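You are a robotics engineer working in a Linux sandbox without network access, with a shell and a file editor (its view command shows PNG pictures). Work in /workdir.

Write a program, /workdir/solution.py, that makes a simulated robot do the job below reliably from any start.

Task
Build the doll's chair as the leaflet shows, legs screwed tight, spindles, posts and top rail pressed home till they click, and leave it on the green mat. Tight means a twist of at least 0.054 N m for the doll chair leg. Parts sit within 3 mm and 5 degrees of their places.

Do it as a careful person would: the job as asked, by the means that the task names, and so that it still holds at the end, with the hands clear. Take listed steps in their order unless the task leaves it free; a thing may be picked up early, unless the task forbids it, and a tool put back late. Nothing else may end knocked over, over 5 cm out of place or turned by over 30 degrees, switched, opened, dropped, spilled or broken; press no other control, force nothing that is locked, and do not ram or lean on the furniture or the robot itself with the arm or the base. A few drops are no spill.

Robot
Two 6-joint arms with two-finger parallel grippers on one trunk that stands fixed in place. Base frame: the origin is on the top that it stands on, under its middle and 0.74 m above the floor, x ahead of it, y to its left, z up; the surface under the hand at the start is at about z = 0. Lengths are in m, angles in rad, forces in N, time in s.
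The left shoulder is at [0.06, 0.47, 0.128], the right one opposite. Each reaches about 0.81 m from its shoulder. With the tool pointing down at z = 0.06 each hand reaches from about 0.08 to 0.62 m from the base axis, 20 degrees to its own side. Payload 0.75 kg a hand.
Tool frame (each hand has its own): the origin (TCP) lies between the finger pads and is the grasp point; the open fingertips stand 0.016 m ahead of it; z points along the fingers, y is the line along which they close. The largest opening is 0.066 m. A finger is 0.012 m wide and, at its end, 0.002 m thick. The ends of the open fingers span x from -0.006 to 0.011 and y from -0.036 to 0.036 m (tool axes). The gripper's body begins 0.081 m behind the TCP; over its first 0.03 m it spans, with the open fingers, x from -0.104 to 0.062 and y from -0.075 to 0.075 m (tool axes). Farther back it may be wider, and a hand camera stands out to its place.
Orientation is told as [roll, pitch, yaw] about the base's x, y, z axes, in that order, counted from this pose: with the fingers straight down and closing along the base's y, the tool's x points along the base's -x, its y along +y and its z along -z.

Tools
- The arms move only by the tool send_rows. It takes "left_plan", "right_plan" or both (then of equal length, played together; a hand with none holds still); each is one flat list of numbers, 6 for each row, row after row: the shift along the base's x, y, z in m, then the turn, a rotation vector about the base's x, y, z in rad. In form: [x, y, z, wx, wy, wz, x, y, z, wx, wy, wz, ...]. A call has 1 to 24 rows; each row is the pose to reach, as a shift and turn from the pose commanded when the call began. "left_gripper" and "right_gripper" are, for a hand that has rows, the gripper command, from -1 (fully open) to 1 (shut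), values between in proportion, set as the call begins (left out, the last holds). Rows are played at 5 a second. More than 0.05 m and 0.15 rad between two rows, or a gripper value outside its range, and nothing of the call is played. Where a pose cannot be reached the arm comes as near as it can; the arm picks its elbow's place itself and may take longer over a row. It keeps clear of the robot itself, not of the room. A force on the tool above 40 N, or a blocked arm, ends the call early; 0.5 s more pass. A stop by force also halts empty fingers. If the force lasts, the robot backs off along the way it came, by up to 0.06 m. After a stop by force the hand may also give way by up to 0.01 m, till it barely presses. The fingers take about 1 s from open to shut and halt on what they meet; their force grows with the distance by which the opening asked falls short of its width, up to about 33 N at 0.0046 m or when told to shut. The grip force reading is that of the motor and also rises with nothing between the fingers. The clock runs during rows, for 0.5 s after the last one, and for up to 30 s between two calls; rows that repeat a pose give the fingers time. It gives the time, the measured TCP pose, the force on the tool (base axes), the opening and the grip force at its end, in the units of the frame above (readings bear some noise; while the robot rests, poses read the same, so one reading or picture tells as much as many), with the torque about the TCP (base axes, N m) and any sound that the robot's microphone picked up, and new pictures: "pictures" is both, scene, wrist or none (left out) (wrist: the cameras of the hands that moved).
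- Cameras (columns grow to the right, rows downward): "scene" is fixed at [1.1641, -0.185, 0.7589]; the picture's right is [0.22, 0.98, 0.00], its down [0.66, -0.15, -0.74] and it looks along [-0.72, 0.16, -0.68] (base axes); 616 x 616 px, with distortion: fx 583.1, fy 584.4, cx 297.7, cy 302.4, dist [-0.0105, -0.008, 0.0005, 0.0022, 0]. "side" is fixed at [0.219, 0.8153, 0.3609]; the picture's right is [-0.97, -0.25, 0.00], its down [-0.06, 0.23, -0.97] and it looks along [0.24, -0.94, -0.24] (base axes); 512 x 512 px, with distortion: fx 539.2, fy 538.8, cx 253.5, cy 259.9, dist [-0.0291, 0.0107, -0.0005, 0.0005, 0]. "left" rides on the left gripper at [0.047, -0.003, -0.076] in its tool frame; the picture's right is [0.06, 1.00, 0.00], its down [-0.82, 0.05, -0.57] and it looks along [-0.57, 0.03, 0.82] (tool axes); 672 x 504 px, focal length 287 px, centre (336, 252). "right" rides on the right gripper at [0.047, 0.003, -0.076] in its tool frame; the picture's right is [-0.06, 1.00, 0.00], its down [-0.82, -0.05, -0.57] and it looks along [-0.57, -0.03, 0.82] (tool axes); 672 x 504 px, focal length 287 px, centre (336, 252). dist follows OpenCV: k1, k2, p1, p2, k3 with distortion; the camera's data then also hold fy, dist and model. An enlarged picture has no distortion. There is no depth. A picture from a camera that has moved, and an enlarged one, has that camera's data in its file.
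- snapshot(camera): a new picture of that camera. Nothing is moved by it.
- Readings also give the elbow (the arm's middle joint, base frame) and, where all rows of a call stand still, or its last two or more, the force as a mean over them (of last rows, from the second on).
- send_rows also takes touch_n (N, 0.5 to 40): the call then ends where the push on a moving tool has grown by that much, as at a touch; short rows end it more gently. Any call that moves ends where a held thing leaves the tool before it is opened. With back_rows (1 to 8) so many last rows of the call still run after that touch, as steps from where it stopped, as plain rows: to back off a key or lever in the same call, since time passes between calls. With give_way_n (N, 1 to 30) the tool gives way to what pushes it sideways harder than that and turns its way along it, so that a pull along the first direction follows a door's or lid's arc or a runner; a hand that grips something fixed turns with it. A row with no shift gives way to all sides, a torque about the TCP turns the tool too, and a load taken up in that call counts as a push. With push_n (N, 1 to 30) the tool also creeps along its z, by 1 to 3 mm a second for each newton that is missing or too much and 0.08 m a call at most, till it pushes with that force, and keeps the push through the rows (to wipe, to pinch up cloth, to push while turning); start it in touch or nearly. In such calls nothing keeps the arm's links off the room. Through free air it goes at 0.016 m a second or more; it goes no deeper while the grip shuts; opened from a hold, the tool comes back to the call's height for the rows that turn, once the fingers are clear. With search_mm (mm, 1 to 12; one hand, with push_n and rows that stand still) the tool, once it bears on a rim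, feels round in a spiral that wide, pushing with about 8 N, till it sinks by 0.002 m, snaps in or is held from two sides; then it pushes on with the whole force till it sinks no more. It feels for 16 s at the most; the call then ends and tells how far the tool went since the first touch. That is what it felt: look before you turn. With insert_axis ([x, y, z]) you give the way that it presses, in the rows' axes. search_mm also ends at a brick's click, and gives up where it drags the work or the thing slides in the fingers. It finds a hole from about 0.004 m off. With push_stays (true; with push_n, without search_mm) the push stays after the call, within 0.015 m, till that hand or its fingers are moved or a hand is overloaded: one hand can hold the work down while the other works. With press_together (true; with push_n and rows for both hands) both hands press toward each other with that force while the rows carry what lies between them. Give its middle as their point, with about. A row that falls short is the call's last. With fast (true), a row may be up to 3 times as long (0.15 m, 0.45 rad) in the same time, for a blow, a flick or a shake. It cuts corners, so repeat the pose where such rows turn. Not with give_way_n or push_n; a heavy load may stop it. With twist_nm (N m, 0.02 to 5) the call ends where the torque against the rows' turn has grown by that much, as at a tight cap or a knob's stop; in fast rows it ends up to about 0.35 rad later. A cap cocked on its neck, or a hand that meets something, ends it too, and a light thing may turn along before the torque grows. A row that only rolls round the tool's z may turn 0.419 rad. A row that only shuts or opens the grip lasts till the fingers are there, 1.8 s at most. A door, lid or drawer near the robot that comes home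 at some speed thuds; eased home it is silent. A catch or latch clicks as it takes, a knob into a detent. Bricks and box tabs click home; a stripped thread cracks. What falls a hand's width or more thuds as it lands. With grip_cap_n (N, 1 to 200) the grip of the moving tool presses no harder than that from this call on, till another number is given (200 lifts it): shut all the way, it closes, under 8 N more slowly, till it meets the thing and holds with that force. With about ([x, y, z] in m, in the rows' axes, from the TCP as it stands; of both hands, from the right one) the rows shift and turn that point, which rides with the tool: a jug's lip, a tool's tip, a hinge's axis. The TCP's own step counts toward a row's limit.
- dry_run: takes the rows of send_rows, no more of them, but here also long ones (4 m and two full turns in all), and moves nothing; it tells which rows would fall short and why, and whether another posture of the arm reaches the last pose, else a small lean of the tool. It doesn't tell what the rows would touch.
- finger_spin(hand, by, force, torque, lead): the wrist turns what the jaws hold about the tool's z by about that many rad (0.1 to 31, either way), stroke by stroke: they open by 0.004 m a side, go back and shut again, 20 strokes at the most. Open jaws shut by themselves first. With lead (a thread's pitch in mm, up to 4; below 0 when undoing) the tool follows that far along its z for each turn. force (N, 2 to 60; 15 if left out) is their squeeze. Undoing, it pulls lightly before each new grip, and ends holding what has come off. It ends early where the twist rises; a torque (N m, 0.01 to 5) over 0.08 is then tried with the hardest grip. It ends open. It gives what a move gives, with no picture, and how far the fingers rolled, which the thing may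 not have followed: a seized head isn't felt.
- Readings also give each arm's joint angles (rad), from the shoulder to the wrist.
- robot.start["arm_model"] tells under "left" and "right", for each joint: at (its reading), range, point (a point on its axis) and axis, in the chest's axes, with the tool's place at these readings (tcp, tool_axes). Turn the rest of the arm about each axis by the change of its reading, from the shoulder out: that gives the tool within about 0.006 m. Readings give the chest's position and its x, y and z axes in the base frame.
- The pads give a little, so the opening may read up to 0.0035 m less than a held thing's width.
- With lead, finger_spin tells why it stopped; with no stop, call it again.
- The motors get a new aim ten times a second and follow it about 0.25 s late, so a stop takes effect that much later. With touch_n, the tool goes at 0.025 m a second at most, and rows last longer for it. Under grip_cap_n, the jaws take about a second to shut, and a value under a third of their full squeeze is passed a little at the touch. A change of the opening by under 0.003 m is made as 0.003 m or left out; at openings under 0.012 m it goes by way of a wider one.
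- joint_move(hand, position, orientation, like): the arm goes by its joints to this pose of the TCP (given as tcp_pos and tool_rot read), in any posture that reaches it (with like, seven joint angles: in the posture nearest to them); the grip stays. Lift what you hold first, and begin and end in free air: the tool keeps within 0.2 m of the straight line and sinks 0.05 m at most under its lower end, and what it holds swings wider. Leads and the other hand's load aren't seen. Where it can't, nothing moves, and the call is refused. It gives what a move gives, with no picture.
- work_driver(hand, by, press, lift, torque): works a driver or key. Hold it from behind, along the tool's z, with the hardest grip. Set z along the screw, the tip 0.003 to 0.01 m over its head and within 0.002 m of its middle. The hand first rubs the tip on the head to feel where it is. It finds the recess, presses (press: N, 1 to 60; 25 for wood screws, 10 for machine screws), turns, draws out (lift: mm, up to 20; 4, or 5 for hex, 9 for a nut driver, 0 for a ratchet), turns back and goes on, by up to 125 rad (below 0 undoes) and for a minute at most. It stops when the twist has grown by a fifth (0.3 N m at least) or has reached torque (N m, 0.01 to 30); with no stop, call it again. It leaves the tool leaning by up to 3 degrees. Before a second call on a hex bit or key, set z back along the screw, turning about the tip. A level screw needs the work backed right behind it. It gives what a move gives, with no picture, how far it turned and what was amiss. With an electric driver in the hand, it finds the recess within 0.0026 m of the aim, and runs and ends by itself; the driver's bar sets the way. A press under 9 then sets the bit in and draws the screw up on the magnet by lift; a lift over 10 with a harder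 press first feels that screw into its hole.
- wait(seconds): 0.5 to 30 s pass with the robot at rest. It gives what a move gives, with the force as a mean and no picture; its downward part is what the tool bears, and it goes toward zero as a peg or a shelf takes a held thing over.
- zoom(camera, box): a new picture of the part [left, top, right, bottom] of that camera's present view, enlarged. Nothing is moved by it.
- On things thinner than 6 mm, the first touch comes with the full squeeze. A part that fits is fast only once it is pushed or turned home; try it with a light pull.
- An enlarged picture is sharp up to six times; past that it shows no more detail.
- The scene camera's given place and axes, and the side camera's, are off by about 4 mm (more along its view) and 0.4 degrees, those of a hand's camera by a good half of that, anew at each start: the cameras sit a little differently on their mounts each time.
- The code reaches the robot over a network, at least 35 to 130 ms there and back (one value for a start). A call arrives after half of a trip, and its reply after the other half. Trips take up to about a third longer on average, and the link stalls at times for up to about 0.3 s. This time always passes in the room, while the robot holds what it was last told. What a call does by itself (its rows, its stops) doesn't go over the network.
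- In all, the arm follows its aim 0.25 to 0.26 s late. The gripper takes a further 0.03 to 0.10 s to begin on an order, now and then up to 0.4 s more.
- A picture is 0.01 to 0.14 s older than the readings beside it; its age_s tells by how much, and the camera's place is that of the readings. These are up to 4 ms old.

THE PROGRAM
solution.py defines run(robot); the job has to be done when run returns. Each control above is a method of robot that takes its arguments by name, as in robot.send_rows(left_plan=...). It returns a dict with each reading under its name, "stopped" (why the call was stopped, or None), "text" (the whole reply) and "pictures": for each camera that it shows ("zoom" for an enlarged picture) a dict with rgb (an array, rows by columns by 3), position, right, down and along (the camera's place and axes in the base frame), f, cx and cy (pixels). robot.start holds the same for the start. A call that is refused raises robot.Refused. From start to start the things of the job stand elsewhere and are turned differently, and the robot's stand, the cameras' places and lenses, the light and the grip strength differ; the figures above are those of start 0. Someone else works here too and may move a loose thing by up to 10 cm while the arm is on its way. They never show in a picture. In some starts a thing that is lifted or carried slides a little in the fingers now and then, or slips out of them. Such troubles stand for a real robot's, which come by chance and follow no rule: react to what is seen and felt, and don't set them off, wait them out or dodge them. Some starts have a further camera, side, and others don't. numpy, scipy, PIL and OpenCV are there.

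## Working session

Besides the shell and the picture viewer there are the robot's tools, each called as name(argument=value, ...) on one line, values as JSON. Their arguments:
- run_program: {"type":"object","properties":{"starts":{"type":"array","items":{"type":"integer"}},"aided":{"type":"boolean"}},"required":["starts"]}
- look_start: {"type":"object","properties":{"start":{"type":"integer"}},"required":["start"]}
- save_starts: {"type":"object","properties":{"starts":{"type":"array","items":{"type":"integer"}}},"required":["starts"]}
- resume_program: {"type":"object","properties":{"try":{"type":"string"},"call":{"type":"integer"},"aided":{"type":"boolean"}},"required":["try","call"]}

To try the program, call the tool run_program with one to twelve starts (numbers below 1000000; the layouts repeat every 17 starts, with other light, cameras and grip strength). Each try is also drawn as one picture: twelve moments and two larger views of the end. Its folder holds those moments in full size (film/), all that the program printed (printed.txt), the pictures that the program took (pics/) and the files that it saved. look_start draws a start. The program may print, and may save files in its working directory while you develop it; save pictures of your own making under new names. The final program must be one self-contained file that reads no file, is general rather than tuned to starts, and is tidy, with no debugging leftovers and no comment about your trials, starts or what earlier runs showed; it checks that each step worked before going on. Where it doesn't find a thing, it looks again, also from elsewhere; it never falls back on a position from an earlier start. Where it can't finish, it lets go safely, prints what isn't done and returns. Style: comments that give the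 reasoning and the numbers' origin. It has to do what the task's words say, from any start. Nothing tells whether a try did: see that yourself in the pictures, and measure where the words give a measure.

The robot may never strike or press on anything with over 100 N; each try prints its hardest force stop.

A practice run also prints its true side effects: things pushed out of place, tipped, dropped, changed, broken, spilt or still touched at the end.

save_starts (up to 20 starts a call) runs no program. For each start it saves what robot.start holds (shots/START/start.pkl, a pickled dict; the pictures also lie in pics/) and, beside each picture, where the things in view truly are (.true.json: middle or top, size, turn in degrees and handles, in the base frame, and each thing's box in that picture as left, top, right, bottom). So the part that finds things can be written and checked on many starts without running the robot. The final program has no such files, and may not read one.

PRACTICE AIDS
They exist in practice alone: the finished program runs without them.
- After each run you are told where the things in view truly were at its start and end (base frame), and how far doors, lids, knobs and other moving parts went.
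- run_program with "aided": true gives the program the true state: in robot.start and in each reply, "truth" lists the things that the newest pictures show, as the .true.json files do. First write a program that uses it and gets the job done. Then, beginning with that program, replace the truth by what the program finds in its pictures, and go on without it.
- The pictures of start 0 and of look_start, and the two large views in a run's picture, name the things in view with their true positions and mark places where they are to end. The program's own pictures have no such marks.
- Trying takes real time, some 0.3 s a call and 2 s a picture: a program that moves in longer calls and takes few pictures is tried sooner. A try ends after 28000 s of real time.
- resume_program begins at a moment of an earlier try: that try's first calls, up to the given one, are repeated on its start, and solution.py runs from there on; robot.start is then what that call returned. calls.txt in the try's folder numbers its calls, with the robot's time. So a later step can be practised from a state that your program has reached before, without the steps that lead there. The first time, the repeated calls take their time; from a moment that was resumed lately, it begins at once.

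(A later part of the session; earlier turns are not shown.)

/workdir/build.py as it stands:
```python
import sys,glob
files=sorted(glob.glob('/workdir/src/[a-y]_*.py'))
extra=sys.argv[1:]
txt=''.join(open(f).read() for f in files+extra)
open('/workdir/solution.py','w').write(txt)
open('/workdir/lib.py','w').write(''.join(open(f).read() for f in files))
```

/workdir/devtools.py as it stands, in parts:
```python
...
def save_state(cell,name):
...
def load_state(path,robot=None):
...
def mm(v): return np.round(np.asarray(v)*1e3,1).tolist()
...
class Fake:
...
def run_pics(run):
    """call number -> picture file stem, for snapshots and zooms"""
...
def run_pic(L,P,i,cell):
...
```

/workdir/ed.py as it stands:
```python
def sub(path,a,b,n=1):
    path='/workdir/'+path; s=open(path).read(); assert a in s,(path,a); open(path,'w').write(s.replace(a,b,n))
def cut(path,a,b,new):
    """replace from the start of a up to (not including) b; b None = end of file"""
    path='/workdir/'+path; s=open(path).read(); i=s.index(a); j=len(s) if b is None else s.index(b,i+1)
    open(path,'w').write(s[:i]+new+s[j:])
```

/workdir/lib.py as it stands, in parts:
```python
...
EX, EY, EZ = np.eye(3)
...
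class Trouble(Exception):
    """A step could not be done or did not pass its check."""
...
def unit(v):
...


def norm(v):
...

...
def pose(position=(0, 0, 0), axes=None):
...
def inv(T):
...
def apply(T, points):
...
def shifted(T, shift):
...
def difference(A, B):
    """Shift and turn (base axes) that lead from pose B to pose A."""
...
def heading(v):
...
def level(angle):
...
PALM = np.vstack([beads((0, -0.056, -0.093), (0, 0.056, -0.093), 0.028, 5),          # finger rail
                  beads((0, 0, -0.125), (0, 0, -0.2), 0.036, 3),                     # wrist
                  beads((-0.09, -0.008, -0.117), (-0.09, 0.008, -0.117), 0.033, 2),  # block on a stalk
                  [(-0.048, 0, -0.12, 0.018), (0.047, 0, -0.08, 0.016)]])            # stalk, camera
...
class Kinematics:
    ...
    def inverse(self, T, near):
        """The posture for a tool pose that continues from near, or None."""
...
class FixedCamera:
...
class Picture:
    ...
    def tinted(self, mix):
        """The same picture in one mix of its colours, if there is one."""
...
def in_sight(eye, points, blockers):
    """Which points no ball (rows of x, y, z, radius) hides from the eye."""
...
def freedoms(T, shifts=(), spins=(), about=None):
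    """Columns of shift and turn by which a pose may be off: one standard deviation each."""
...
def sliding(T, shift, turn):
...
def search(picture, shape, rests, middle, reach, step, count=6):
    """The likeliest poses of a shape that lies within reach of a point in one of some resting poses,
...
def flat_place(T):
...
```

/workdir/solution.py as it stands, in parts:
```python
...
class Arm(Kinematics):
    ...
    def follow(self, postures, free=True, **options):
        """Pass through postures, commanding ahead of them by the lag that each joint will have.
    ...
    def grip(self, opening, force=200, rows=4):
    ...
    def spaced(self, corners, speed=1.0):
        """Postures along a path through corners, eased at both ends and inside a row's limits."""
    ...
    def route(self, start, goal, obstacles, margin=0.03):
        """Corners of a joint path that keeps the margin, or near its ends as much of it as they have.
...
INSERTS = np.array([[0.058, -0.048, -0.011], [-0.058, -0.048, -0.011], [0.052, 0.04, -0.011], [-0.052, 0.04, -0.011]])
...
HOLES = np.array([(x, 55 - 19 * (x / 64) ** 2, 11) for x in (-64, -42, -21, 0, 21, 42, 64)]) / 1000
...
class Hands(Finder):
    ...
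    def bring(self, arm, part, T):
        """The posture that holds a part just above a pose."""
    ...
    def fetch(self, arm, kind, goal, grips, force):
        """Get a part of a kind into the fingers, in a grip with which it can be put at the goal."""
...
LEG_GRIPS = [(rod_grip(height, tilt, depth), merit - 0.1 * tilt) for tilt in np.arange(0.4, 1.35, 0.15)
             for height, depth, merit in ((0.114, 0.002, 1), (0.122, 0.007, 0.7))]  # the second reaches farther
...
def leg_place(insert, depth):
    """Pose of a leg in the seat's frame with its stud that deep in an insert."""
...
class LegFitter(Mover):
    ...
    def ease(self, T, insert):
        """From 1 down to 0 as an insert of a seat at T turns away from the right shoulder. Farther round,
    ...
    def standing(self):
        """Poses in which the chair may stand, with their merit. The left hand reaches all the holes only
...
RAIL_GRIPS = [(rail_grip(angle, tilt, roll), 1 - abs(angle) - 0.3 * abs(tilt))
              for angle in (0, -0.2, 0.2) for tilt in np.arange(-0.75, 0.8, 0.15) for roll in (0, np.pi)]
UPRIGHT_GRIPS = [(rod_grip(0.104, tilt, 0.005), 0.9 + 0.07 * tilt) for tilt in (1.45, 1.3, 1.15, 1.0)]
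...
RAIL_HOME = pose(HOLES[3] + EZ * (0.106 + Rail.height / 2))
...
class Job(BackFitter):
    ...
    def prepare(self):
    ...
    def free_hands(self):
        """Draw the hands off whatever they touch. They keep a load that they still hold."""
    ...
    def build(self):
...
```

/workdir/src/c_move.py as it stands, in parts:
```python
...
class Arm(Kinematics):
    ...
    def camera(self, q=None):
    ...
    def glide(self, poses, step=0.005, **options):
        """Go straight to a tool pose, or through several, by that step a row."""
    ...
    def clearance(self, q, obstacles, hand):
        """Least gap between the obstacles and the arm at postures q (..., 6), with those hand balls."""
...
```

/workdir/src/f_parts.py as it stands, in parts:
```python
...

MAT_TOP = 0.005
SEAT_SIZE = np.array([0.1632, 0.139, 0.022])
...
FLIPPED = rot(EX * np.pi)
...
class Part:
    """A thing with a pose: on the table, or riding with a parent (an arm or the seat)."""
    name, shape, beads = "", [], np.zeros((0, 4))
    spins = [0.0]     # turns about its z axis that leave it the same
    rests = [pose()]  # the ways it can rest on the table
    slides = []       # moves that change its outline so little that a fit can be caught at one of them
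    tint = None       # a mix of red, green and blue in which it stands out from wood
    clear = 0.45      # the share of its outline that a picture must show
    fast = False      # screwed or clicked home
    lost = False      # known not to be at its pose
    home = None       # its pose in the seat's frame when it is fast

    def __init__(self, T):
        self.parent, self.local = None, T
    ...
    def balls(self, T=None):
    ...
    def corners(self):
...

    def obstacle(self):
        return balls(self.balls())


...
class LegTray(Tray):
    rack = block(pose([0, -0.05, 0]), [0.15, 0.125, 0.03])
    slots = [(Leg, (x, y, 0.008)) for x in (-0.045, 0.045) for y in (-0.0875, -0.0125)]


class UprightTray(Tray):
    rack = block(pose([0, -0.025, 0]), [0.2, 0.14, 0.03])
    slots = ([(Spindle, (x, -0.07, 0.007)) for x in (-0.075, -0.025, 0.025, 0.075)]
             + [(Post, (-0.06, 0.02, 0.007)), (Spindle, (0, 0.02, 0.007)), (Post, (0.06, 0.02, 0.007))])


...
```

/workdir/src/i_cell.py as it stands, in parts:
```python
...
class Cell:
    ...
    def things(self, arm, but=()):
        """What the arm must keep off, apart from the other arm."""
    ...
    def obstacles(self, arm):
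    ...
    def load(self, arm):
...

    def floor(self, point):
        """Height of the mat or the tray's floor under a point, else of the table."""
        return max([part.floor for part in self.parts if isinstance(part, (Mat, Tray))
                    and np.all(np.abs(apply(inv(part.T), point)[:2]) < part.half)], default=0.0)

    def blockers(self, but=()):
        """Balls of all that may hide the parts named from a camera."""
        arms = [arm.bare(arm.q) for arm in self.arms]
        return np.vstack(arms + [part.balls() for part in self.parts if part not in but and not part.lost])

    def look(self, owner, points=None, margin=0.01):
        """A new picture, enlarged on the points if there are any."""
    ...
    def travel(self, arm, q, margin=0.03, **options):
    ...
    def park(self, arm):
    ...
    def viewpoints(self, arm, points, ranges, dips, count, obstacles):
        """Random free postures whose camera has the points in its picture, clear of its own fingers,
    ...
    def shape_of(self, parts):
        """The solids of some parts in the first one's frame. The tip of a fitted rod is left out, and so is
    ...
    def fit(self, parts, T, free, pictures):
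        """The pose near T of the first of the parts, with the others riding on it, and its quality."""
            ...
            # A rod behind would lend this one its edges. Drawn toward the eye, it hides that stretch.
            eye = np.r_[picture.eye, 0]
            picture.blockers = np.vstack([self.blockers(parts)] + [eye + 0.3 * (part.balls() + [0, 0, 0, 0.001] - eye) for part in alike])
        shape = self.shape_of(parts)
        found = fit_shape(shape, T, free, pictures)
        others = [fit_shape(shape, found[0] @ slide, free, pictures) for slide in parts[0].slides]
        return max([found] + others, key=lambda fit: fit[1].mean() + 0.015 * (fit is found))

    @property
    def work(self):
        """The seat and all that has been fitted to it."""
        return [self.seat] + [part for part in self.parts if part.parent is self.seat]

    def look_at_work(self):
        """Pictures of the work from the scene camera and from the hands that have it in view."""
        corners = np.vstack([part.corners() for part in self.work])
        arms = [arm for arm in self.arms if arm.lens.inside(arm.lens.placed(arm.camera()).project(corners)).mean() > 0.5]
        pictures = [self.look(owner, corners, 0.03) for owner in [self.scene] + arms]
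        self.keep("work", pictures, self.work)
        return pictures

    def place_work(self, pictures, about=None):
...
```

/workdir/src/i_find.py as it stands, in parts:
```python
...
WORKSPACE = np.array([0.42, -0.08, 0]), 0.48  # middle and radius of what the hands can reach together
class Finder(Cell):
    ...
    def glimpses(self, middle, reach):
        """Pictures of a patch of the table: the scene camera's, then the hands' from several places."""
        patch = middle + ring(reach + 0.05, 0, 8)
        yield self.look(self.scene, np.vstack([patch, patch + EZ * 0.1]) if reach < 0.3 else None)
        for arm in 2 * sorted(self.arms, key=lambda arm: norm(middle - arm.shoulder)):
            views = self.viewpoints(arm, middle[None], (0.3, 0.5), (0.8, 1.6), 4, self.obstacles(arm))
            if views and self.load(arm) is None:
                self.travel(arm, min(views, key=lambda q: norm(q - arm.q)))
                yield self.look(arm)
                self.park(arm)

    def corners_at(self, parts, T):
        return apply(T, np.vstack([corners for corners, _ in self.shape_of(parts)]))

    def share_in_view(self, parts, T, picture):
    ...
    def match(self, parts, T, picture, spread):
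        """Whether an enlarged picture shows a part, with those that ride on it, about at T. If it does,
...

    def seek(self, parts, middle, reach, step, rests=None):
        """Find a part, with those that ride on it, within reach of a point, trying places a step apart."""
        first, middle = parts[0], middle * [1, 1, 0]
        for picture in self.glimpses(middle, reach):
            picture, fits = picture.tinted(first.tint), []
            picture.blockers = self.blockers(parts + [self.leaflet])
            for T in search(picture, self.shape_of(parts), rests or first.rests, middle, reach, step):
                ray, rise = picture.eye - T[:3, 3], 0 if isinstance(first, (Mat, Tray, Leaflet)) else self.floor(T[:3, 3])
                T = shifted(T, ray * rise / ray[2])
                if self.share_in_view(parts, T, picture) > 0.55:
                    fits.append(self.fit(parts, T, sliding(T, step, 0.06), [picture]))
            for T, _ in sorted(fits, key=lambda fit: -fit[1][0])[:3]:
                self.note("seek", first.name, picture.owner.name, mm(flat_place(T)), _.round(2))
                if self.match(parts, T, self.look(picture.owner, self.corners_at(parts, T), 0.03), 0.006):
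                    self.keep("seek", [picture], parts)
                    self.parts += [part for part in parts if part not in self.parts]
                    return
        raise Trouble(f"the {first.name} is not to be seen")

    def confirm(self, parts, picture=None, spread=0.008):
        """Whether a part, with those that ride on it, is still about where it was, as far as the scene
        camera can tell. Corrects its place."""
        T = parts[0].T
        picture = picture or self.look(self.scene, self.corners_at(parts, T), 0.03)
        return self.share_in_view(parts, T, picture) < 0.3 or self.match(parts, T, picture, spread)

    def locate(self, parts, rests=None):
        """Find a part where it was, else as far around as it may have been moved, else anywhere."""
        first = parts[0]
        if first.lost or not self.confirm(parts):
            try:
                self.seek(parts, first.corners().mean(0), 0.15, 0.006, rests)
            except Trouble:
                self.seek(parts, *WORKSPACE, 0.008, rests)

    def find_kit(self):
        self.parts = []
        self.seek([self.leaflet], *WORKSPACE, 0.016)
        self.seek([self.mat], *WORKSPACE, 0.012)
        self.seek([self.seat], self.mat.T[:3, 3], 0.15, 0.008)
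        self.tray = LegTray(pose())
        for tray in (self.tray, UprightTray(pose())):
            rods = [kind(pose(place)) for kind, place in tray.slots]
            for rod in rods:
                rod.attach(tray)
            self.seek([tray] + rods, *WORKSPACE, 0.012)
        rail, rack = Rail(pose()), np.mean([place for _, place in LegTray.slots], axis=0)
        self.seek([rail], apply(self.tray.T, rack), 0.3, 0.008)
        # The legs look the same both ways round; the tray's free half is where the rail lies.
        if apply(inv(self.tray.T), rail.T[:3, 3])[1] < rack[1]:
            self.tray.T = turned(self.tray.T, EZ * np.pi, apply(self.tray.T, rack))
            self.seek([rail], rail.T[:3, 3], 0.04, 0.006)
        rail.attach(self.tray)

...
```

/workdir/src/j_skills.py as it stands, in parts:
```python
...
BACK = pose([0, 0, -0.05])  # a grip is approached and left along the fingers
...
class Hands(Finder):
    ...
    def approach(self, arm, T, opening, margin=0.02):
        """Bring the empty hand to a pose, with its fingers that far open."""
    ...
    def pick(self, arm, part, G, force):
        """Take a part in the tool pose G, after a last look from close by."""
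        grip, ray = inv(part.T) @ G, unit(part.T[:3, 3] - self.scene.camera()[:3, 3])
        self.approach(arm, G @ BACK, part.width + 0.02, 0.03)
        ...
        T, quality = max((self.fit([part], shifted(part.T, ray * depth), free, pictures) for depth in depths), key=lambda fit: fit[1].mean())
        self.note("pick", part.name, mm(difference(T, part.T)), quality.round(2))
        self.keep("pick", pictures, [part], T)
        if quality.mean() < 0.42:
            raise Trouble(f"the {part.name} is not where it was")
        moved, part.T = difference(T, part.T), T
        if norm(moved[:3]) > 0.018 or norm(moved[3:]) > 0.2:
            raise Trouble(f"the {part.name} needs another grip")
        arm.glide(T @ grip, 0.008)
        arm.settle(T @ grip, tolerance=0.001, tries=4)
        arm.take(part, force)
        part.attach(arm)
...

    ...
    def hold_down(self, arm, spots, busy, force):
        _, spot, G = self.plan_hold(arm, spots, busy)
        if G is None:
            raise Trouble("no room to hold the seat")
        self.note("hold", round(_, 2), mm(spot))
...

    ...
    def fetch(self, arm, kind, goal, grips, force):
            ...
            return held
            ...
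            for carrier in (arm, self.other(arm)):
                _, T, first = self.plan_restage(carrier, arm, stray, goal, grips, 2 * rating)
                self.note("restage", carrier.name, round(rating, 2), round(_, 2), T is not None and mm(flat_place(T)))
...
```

View /workdir/view/a.png

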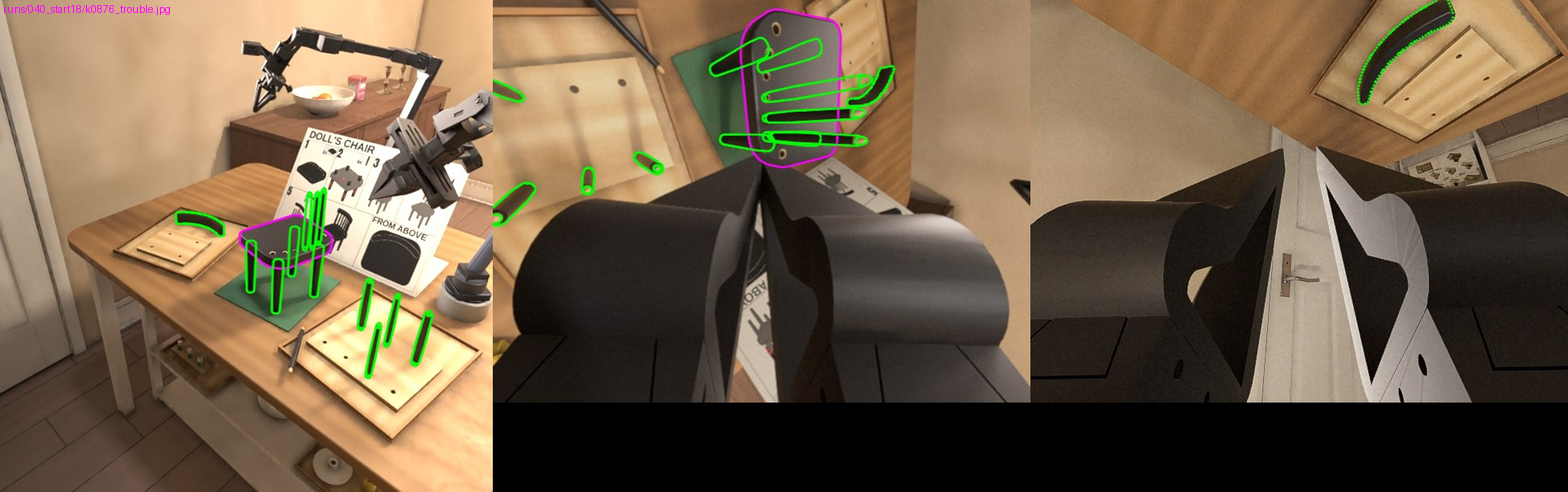

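```bash
cd /workdir; cat > /tmp/p4.py <<'EOF'
import sys; sys.path.insert(0,'/workdir')
from ed import *
cut('src/i_find.py','        for arm in 2 * sorted(self.arms','    def corners_at','''        for aside, arm in itertools.product((0, 1.3, -1.3), sorted(self.arms, key=lambda arm: norm(middle - arm.shoulder))):
            spot = middle + reach / 2 * level(heading(arm.shoulder - middle) + aside)
            views = self.viewpoints(arm, spot[None], (0.3, 0.5), (0.8, 1.6), 4, self.obstacles(arm))
            if views and self.load(arm) is None:
                self.travel(arm, min(views, key=lambda q: norm(q - arm.q)))
                yield self.look(arm)
                self.park(arm)

''')
cut('src/i_find.py','    def seek(','    def confirm(','''    def sightings(self, parts, middle, reach, step, rests=None):
        """Enlarged pictures that show a part, with those that ride on it, within reach of a point. Places
        are tried a step apart."""
        first, middle = parts[0], middle * [1, 1, 0]
        for picture in self.glimpses(middle, reach):
            picture, fits = picture.tinted(first.tint), []
            picture.blockers = self.blockers(parts + [self.leaflet])
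            for T in search(picture, self.shape_of(parts), rests or first.rests, middle, reach, step):
                ray, rise = picture.eye - T[:3, 3], 0 if isinstance(first, (Mat, Tray, Leaflet)) else self.floor(T[:3, 3])
                T = shifted(T, ray * rise / ray[2])
                if self.share_in_view(parts, T, picture) > 0.55:
                    fits.append(self.fit(parts, T, sliding(T, step, 0.06), [picture]))
            for T, _ in sorted(fits, key=lambda fit: -fit[1][0])[:3]:
                self.note("seek", first.name, picture.owner.name, mm(flat_place(T)), _.round(2))
                close = self.look(picture.owner, self.corners_at(parts, T), 0.03)
                if self.match(parts, T, close, 0.006):
                    self.keep("seek", [picture], parts)
                    yield close

    def seek(self, parts, middle, reach, step, rests=None):
        if next(self.sightings(parts, middle, reach, step, rests), None) is None:
            raise Trouble(f"the {parts[0].name} is not to be seen")
        self.parts += [part for part in parts if part not in self.parts]

    def cross_check(self, part, first):
        """Whether a second camera bears out a stray part that a first picture shows. One alone cannot tell
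        it from a dark streak, nor whether it lies on something or farther off."""
        points, ray = part.balls()[:, :3], unit(part.T[:3, 3] - first.eye)
        pictures, blockers = [first], self.blockers([part])
        for arm in sorted(self.arms, key=lambda arm: norm(points[0] - arm.shoulder)):
            def worth(q):
                eye = arm.camera(q)[:3, 3]
                return 2 * in_sight(eye, points, blockers).mean() - abs(unit(points.mean(0) - eye) @ ray)

            views = self.viewpoints(arm, points, (0.2, 0.4), (0.6, 1.6), 20, self.obstacles(arm))
            if views and arm is not first.owner and self.load(arm) is None:
                self.travel(arm, max(views, key=worth))
                pictures.append(self.look(arm, points, 0.04))
                self.park(arm)
                break
        if first.owner is not self.scene:
            pictures.append(self.look(self.scene, points, 0.04))
        starts = [shifted(part.T @ way, ray * depth) for way in part.ways for depth in (0, 0.015, -0.015, -0.035)]
        T, quality = max((self.fit([part], T, freedoms(T, np.eye(3) * 0.006, np.eye(3) * 0.08), pictures) for T in starts),
                         key=lambda fit: fit[1].sum())
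        self.note("cross", mm(difference(T, part.T)), quality.round(2), self.true(part))
        self.keep("cross", pictures, [part], T)
        part.T, part.lost = T, np.sum(quality > 0.5) < 2
        return not part.lost

''')
cut('src/i_find.py','    def locate(','    def find_kit(','''    def locate(self, parts, rests=None):
        """Find a part where it was, else as far around as it may have been moved, else anywhere."""
        first = parts[0]
        if not first.lost and self.confirm(parts):
            return
        if isinstance(first, (Rod, Rail)):
            first.lost = True
            if not any(self.cross_check(first, picture) for picture in self.sightings(parts, *WORKSPACE, 0.008)):
                raise Trouble(f"the {first.name} is not to be seen")
            return
        try:
            self.seek(parts, first.corners().mean(0), 0.15, 0.006, rests)
        except Trouble:
            self.seek(parts, *WORKSPACE, 0.008, rests)

''')
sub('src/f_parts.py','''    slides = []  ''','''    ways = [pose()]   # turns after which it looks much the same
    slides = []  ''')
sub('src/f_parts.py','''    def obstacle(self):
        a, b = apply(self.T, [[0, 0, self.girth]''','''    @property
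    def ways(self):
        return [pose(), pose(EZ * self.length, FLIPPED)]

    def obstacle(self):
        a, b = apply(self.T, [[0, 0, self.girth]''')
cut('src/i_cell.py','    def floor(','    def blockers(','''    def floor(self, point):
        """Height of the mat, a tray's floor or its rack under a point, else of the table."""
        places = [(part, apply(inv(part.T), point) * [1, 1, 0]) for part in self.parts if isinstance(part, (Mat, Tray))]
        return max([RACK_TOP if isinstance(part, Tray) and type(part).rack(at) < 0 else part.floor
                    for part, at in places if np.all(np.abs(at[:2]) < part.half)], default=0.0)

''')
sub('src/f_parts.py','MAT_TOP = 0.005','MAT_TOP, RACK_TOP = 0.005, 0.015')
sub('src/f_parts.py','[0.15, 0.125, 0.03]','[0.15, 0.125, 2 * RACK_TOP]')
sub('src/f_parts.py','[0.2, 0.14, 0.03]','[0.2, 0.14, 2 * RACK_TOP]')
cut('src/j_skills.py','        grip, ray = inv(part.T) @ G','        self.note("pick"','''        grip, tip = inv(part.T) @ G, 0.005 if isinstance(part.parent, Tray) else 0.03
        self.approach(arm, G @ BACK, part.width + 0.02, 0.03)
        pictures = [self.look(owner, part.corners(), 0.025) for owner in (arm, self.scene)]
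        free = freedoms(part.T, np.diag([0.006, 0.006, 0.001 + 0.08 * tip]), np.diag([tip, tip, 0.05]))
        T, quality = self.fit([part], part.T, free, pictures)
''')
cut('src/j_skills.py','        if quality.mean() < 0.42:\n            raise Trouble(f"the {part.name} is not where','        arm.glide(T @ grip, 0.008)','''        if quality.mean() < 0.42:
            part.lost = part.parent is None
            raise Trouble(f"the {part.name} is not where it was")
        moved, part.T, q = difference(T, part.T), T, arm.inverse(T @ grip, arm.q)
        if q is None or norm(moved[:3]) > 0.018 or norm(moved[3:]) > 0.2 or arm.clearance(q, self.things(arm, [part]), PALM) < 0:
            raise Trouble(f"the {part.name} needs another grip")
''')
sub('src/j_skills.py','goal, grips, 2 * rating)','goal, grips, max(2 * rating, 0.08))')
sub('src/j_skills.py','''        if G is None:
            raise Trouble(f"no grip on the {kind.name}")''','''        if rating < 0.05:
            raise Trouble(f"no grip on the {kind.name}")''')
EOF
python3 /tmp/p4.py; python3 build.py; cat > t18.py <<'EOF'
from devtools import *
run='040_start18'; L,P=run_pics(run); c=load_state(run+'/x0873'); rod=[p for p in c.parts if p.lost][0]
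pics=[run_pic(L,P,i,c) for i in (874,875,876)]
for p in pics[:2]:
    t=time.time(); p.blockers=c.blockers([rod,c.leaflet])
    for T in search(p,c.shape_of([rod]),rod.rests,*WORKSPACE,0.008):
        ray=p.eye-T[:3,3]; T=shifted(T,ray*c.floor(T[:3,3])/ray[2])
        T2,q=c.fit([rod],T,sliding(T,.008,.06),[p]); print(p.owner.name,mm(apply(T2,EZ*.062)),T2[:3,2].round(2),q.round(2),round(c.share_in_view([rod],T,p),2))
    print(time.time()-t)
EOF
python3 t18.py; grep -h "fetch" runs/040_*/notes.txt | awk '{print $4,$5}' | sort -k2 -n | head -5
```

```text
scene [315.8, 155.9, 11.4] [-0.63  0.78  0.  ] [0.8] 1.0
scene [671.3, -173.2, 20.4] [-0.86  0.5   0.  ] [0.8] 1.0
scene [288.9, 205.9, 20.4] [-0.68  0.73  0.  ] [0.66] 1.0
scene [684.1, -180.8, 20.4] [ 0.86 -0.51  0.  ] [0.81] 1.0
scene [306.2, 179.6, 20.4] [ 0.63 -0.78  0.  ] [0.8] 1.0
scene [275.6, 206.3, 11.4] [ 0.62 -0.78  0.  ] [0.79] 1.0
4.926017761230469
left [719.1, -364.9, 5.4] [0.48 0.88 0.  ] [0.7] 1.0
left [730.8, -323.7, 11.4] [0.51 0.86 0.  ] [0.72] 0.56
left [726.6, -353.3, 5.4] [-0.57 -0.82  0.  ] [0.66] 1.0
left [730.6, -345.5, 5.4] [-0.5  -0.86  0.  ] [0.7] 0.76
left [-112.1, -63.3, 5.4] [-0.97 -0.25  0.  ] [0.] 0.0
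left [588.7, -427.5, 11.4] [ 0.86 -0.5   0.  ] [0.62] 1.0
5.047100782394409
TROUBLE no
TROUBLE no
TROUBLE no
TROUBLE no
TROUBLE no
```

```bash
cd /workdir; cat > t19.py <<'EOF'
from devtools import *
run='040_start18'; L,P=run_pics(run); c=load_state(run+'/x0873')
pics=[run_pic(L,P,i,c) for i in (874,875)]
from devtools import Fake
for n in (0,3,6,13):
    r=Fake(n); pics.append(Picture(r.start['pictures']['scene'],FixedCamera(r.start,'scene')))
rows=[]
for p in pics:
    rgb=cv2.GaussianBlur(p.rgb,(0,0),0.8); R,G,B=rgb.transpose(2,0,1)
    hi=np.maximum(R,G)
    black=np.clip((70-(hi-B)-0.25*hi)/40,0,1)
    rows.append(np.vstack([cv2.resize(p.rgb[...,::-1],(520,520)),cv2.resize(np.dstack([black*255]*3),(520,520))]))
cv2.imwrite('view/a.png',np.hstack([rows[i] for i in (0,1,3,4)]).astype(np.uint8))
EOF
rm -f view/a.png; python3 t19.py
```

```text
(no output)
```

View /workdir/view/a.png

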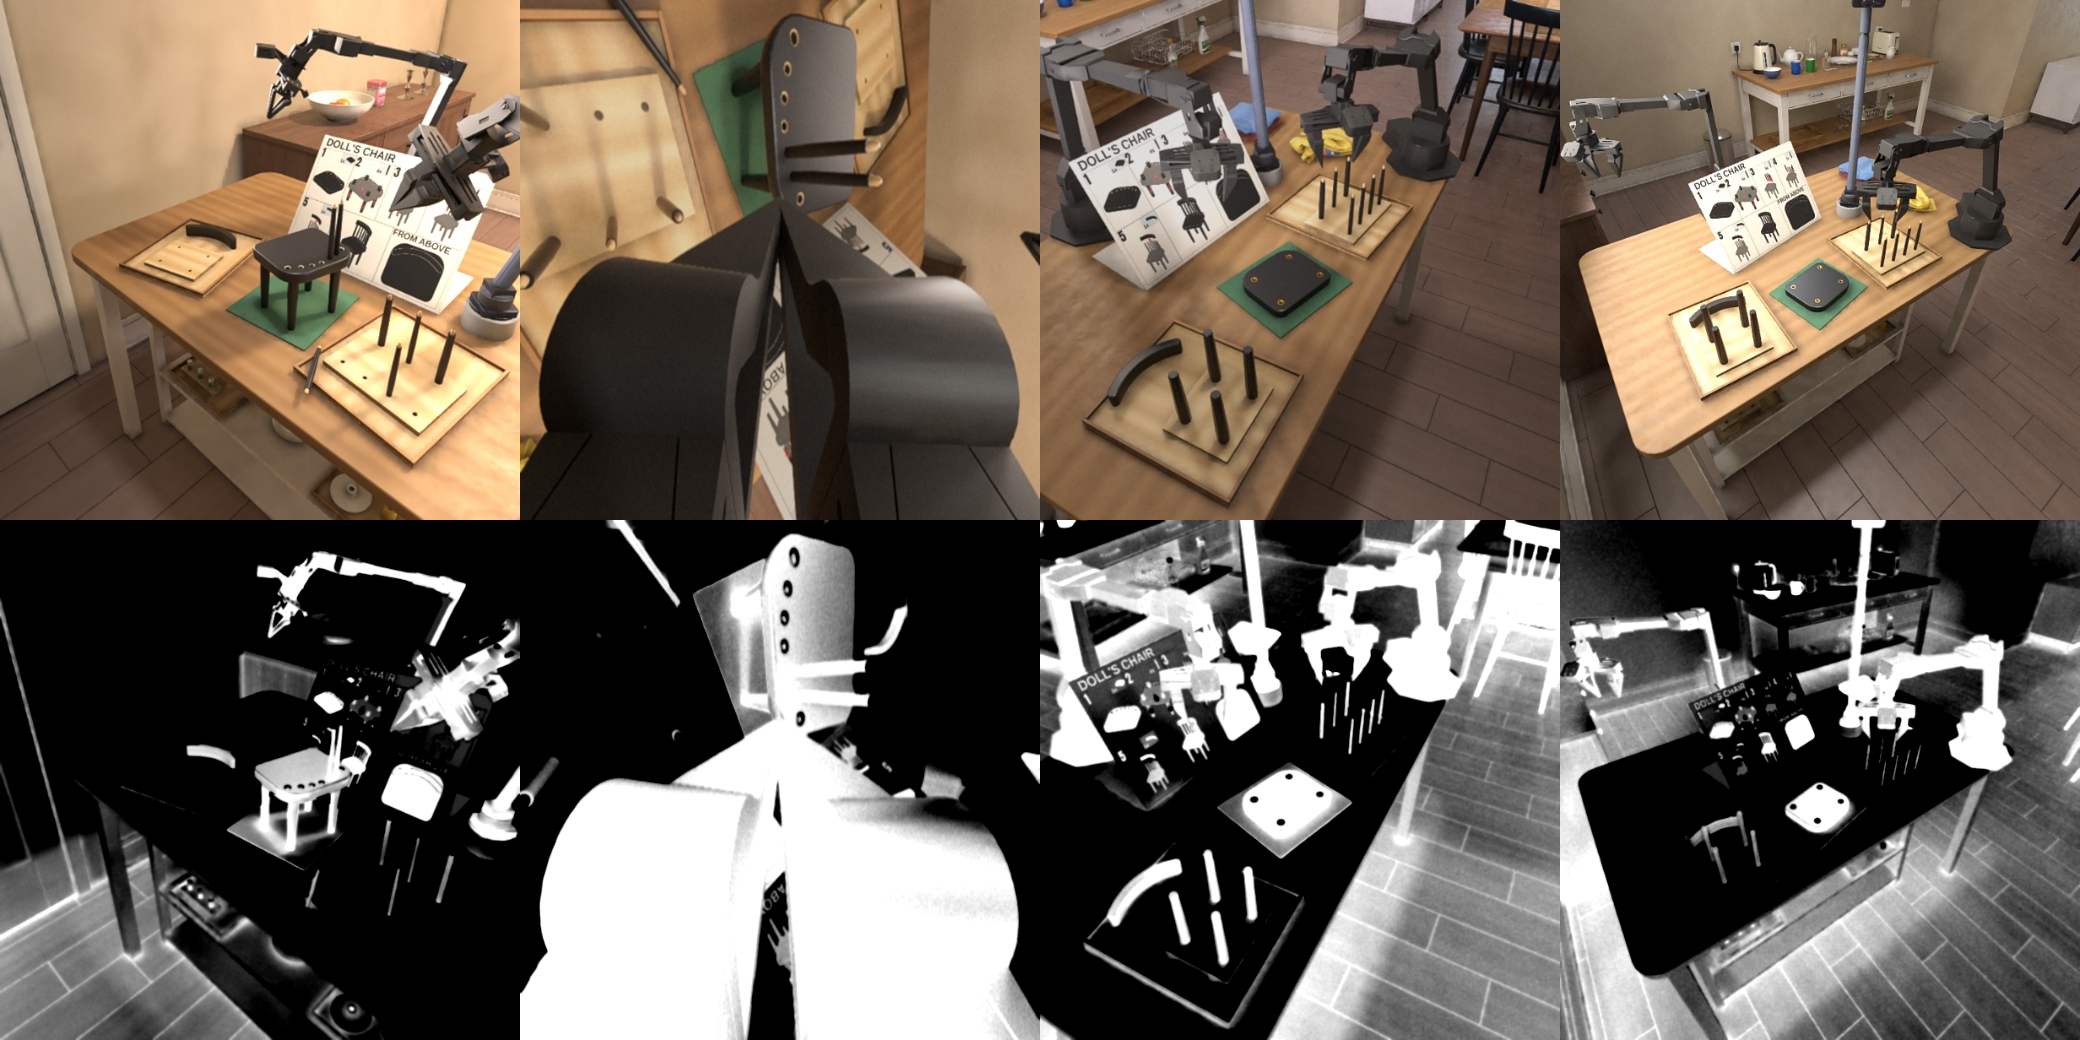

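```bash
cd /workdir; cat > e4.py <<'EOF'
import sys,os; sys.path.insert(0,'/workdir')
from devtools import *
def collect(robot):
    c=Job(robot); c.prepare(); rng=np.random.default_rng(N); data=[]
    jobs=[(Leg,c.right,LEG_GRIPS,25)]*2+[(Spindle,c.left,UPRIGHT_GRIPS,200)]*5+[(Post,c.left,UPRIGHT_GRIPS,200)]*2+[(Rail,c.right,RAIL_GRIPS,200)]
    for kind,arm,grips,force in jobs:
        S=c.standing()[0][0]
        goal=c.seat.T@leg_place(max(INSERTS,key=lambda i:c.ease(c.seat.T,i)),0) if kind is Leg else S@RAIL_HOME if kind is Rail else S@pose(HOLES[3])
        try:
            part=c.fetch(arm,kind,goal,grips,force)
            path=arm.spaced(arm.route(arm.q,c.bring(arm,part,goal),c.obstacles(arm)))
            arm.follow(path[:int(rng.uniform(0.15,1)*len(path))+1]); at=part.T
            arm.grip(arm.opening+0.012); c.parts.remove(part)
            arm.glide(shifted(arm.T,EZ*.02)); c.park(arm)
            save_state(c,f'd{robot.n:04d}'); rec=dict(kind=kind.name,at=at,state=f'd{robot.n:04d}',pics=[],truth=[])
            for k,p in enumerate(c.glimpses(*WORKSPACE)):
                rec['pics'].append(robot.n); rec['truth'].append(robot.truth)
                if k==2: break
            for a in c.arms: c.park(a)
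            data.append(rec); pickle.dump(data,open('drops.pkl','wb'))
        except Trouble as e:
            c.note('!!',e); c.free_hands()
            for a in c.arms: c.park(a)
N=int(os.getcwd().split('start')[-1])
@guarded
def run(robot):
    collect(robot) if N>=1000 else Job(robot).build()
EOF
python3 build.py && cp e4.py solution.py; python3 -c "
print([(n,n%17) for n in list(range(34,46))+list(range(1000,1012))])"
```

```text
[(34, 0), (35, 1), (36, 2), (37, 3), (38, 4), (39, 5), (40, 6), (41, 7), (42, 8), (43, 9), (44, 10), (45, 11), (1000, 14), (1001, 15), (1002, 16), (1003, 0), (1004, 1), (1005, 2), (1006, 3), (1007, 4), (1008, 5), (1009, 6), (1010, 7), (1011, 8)]
```

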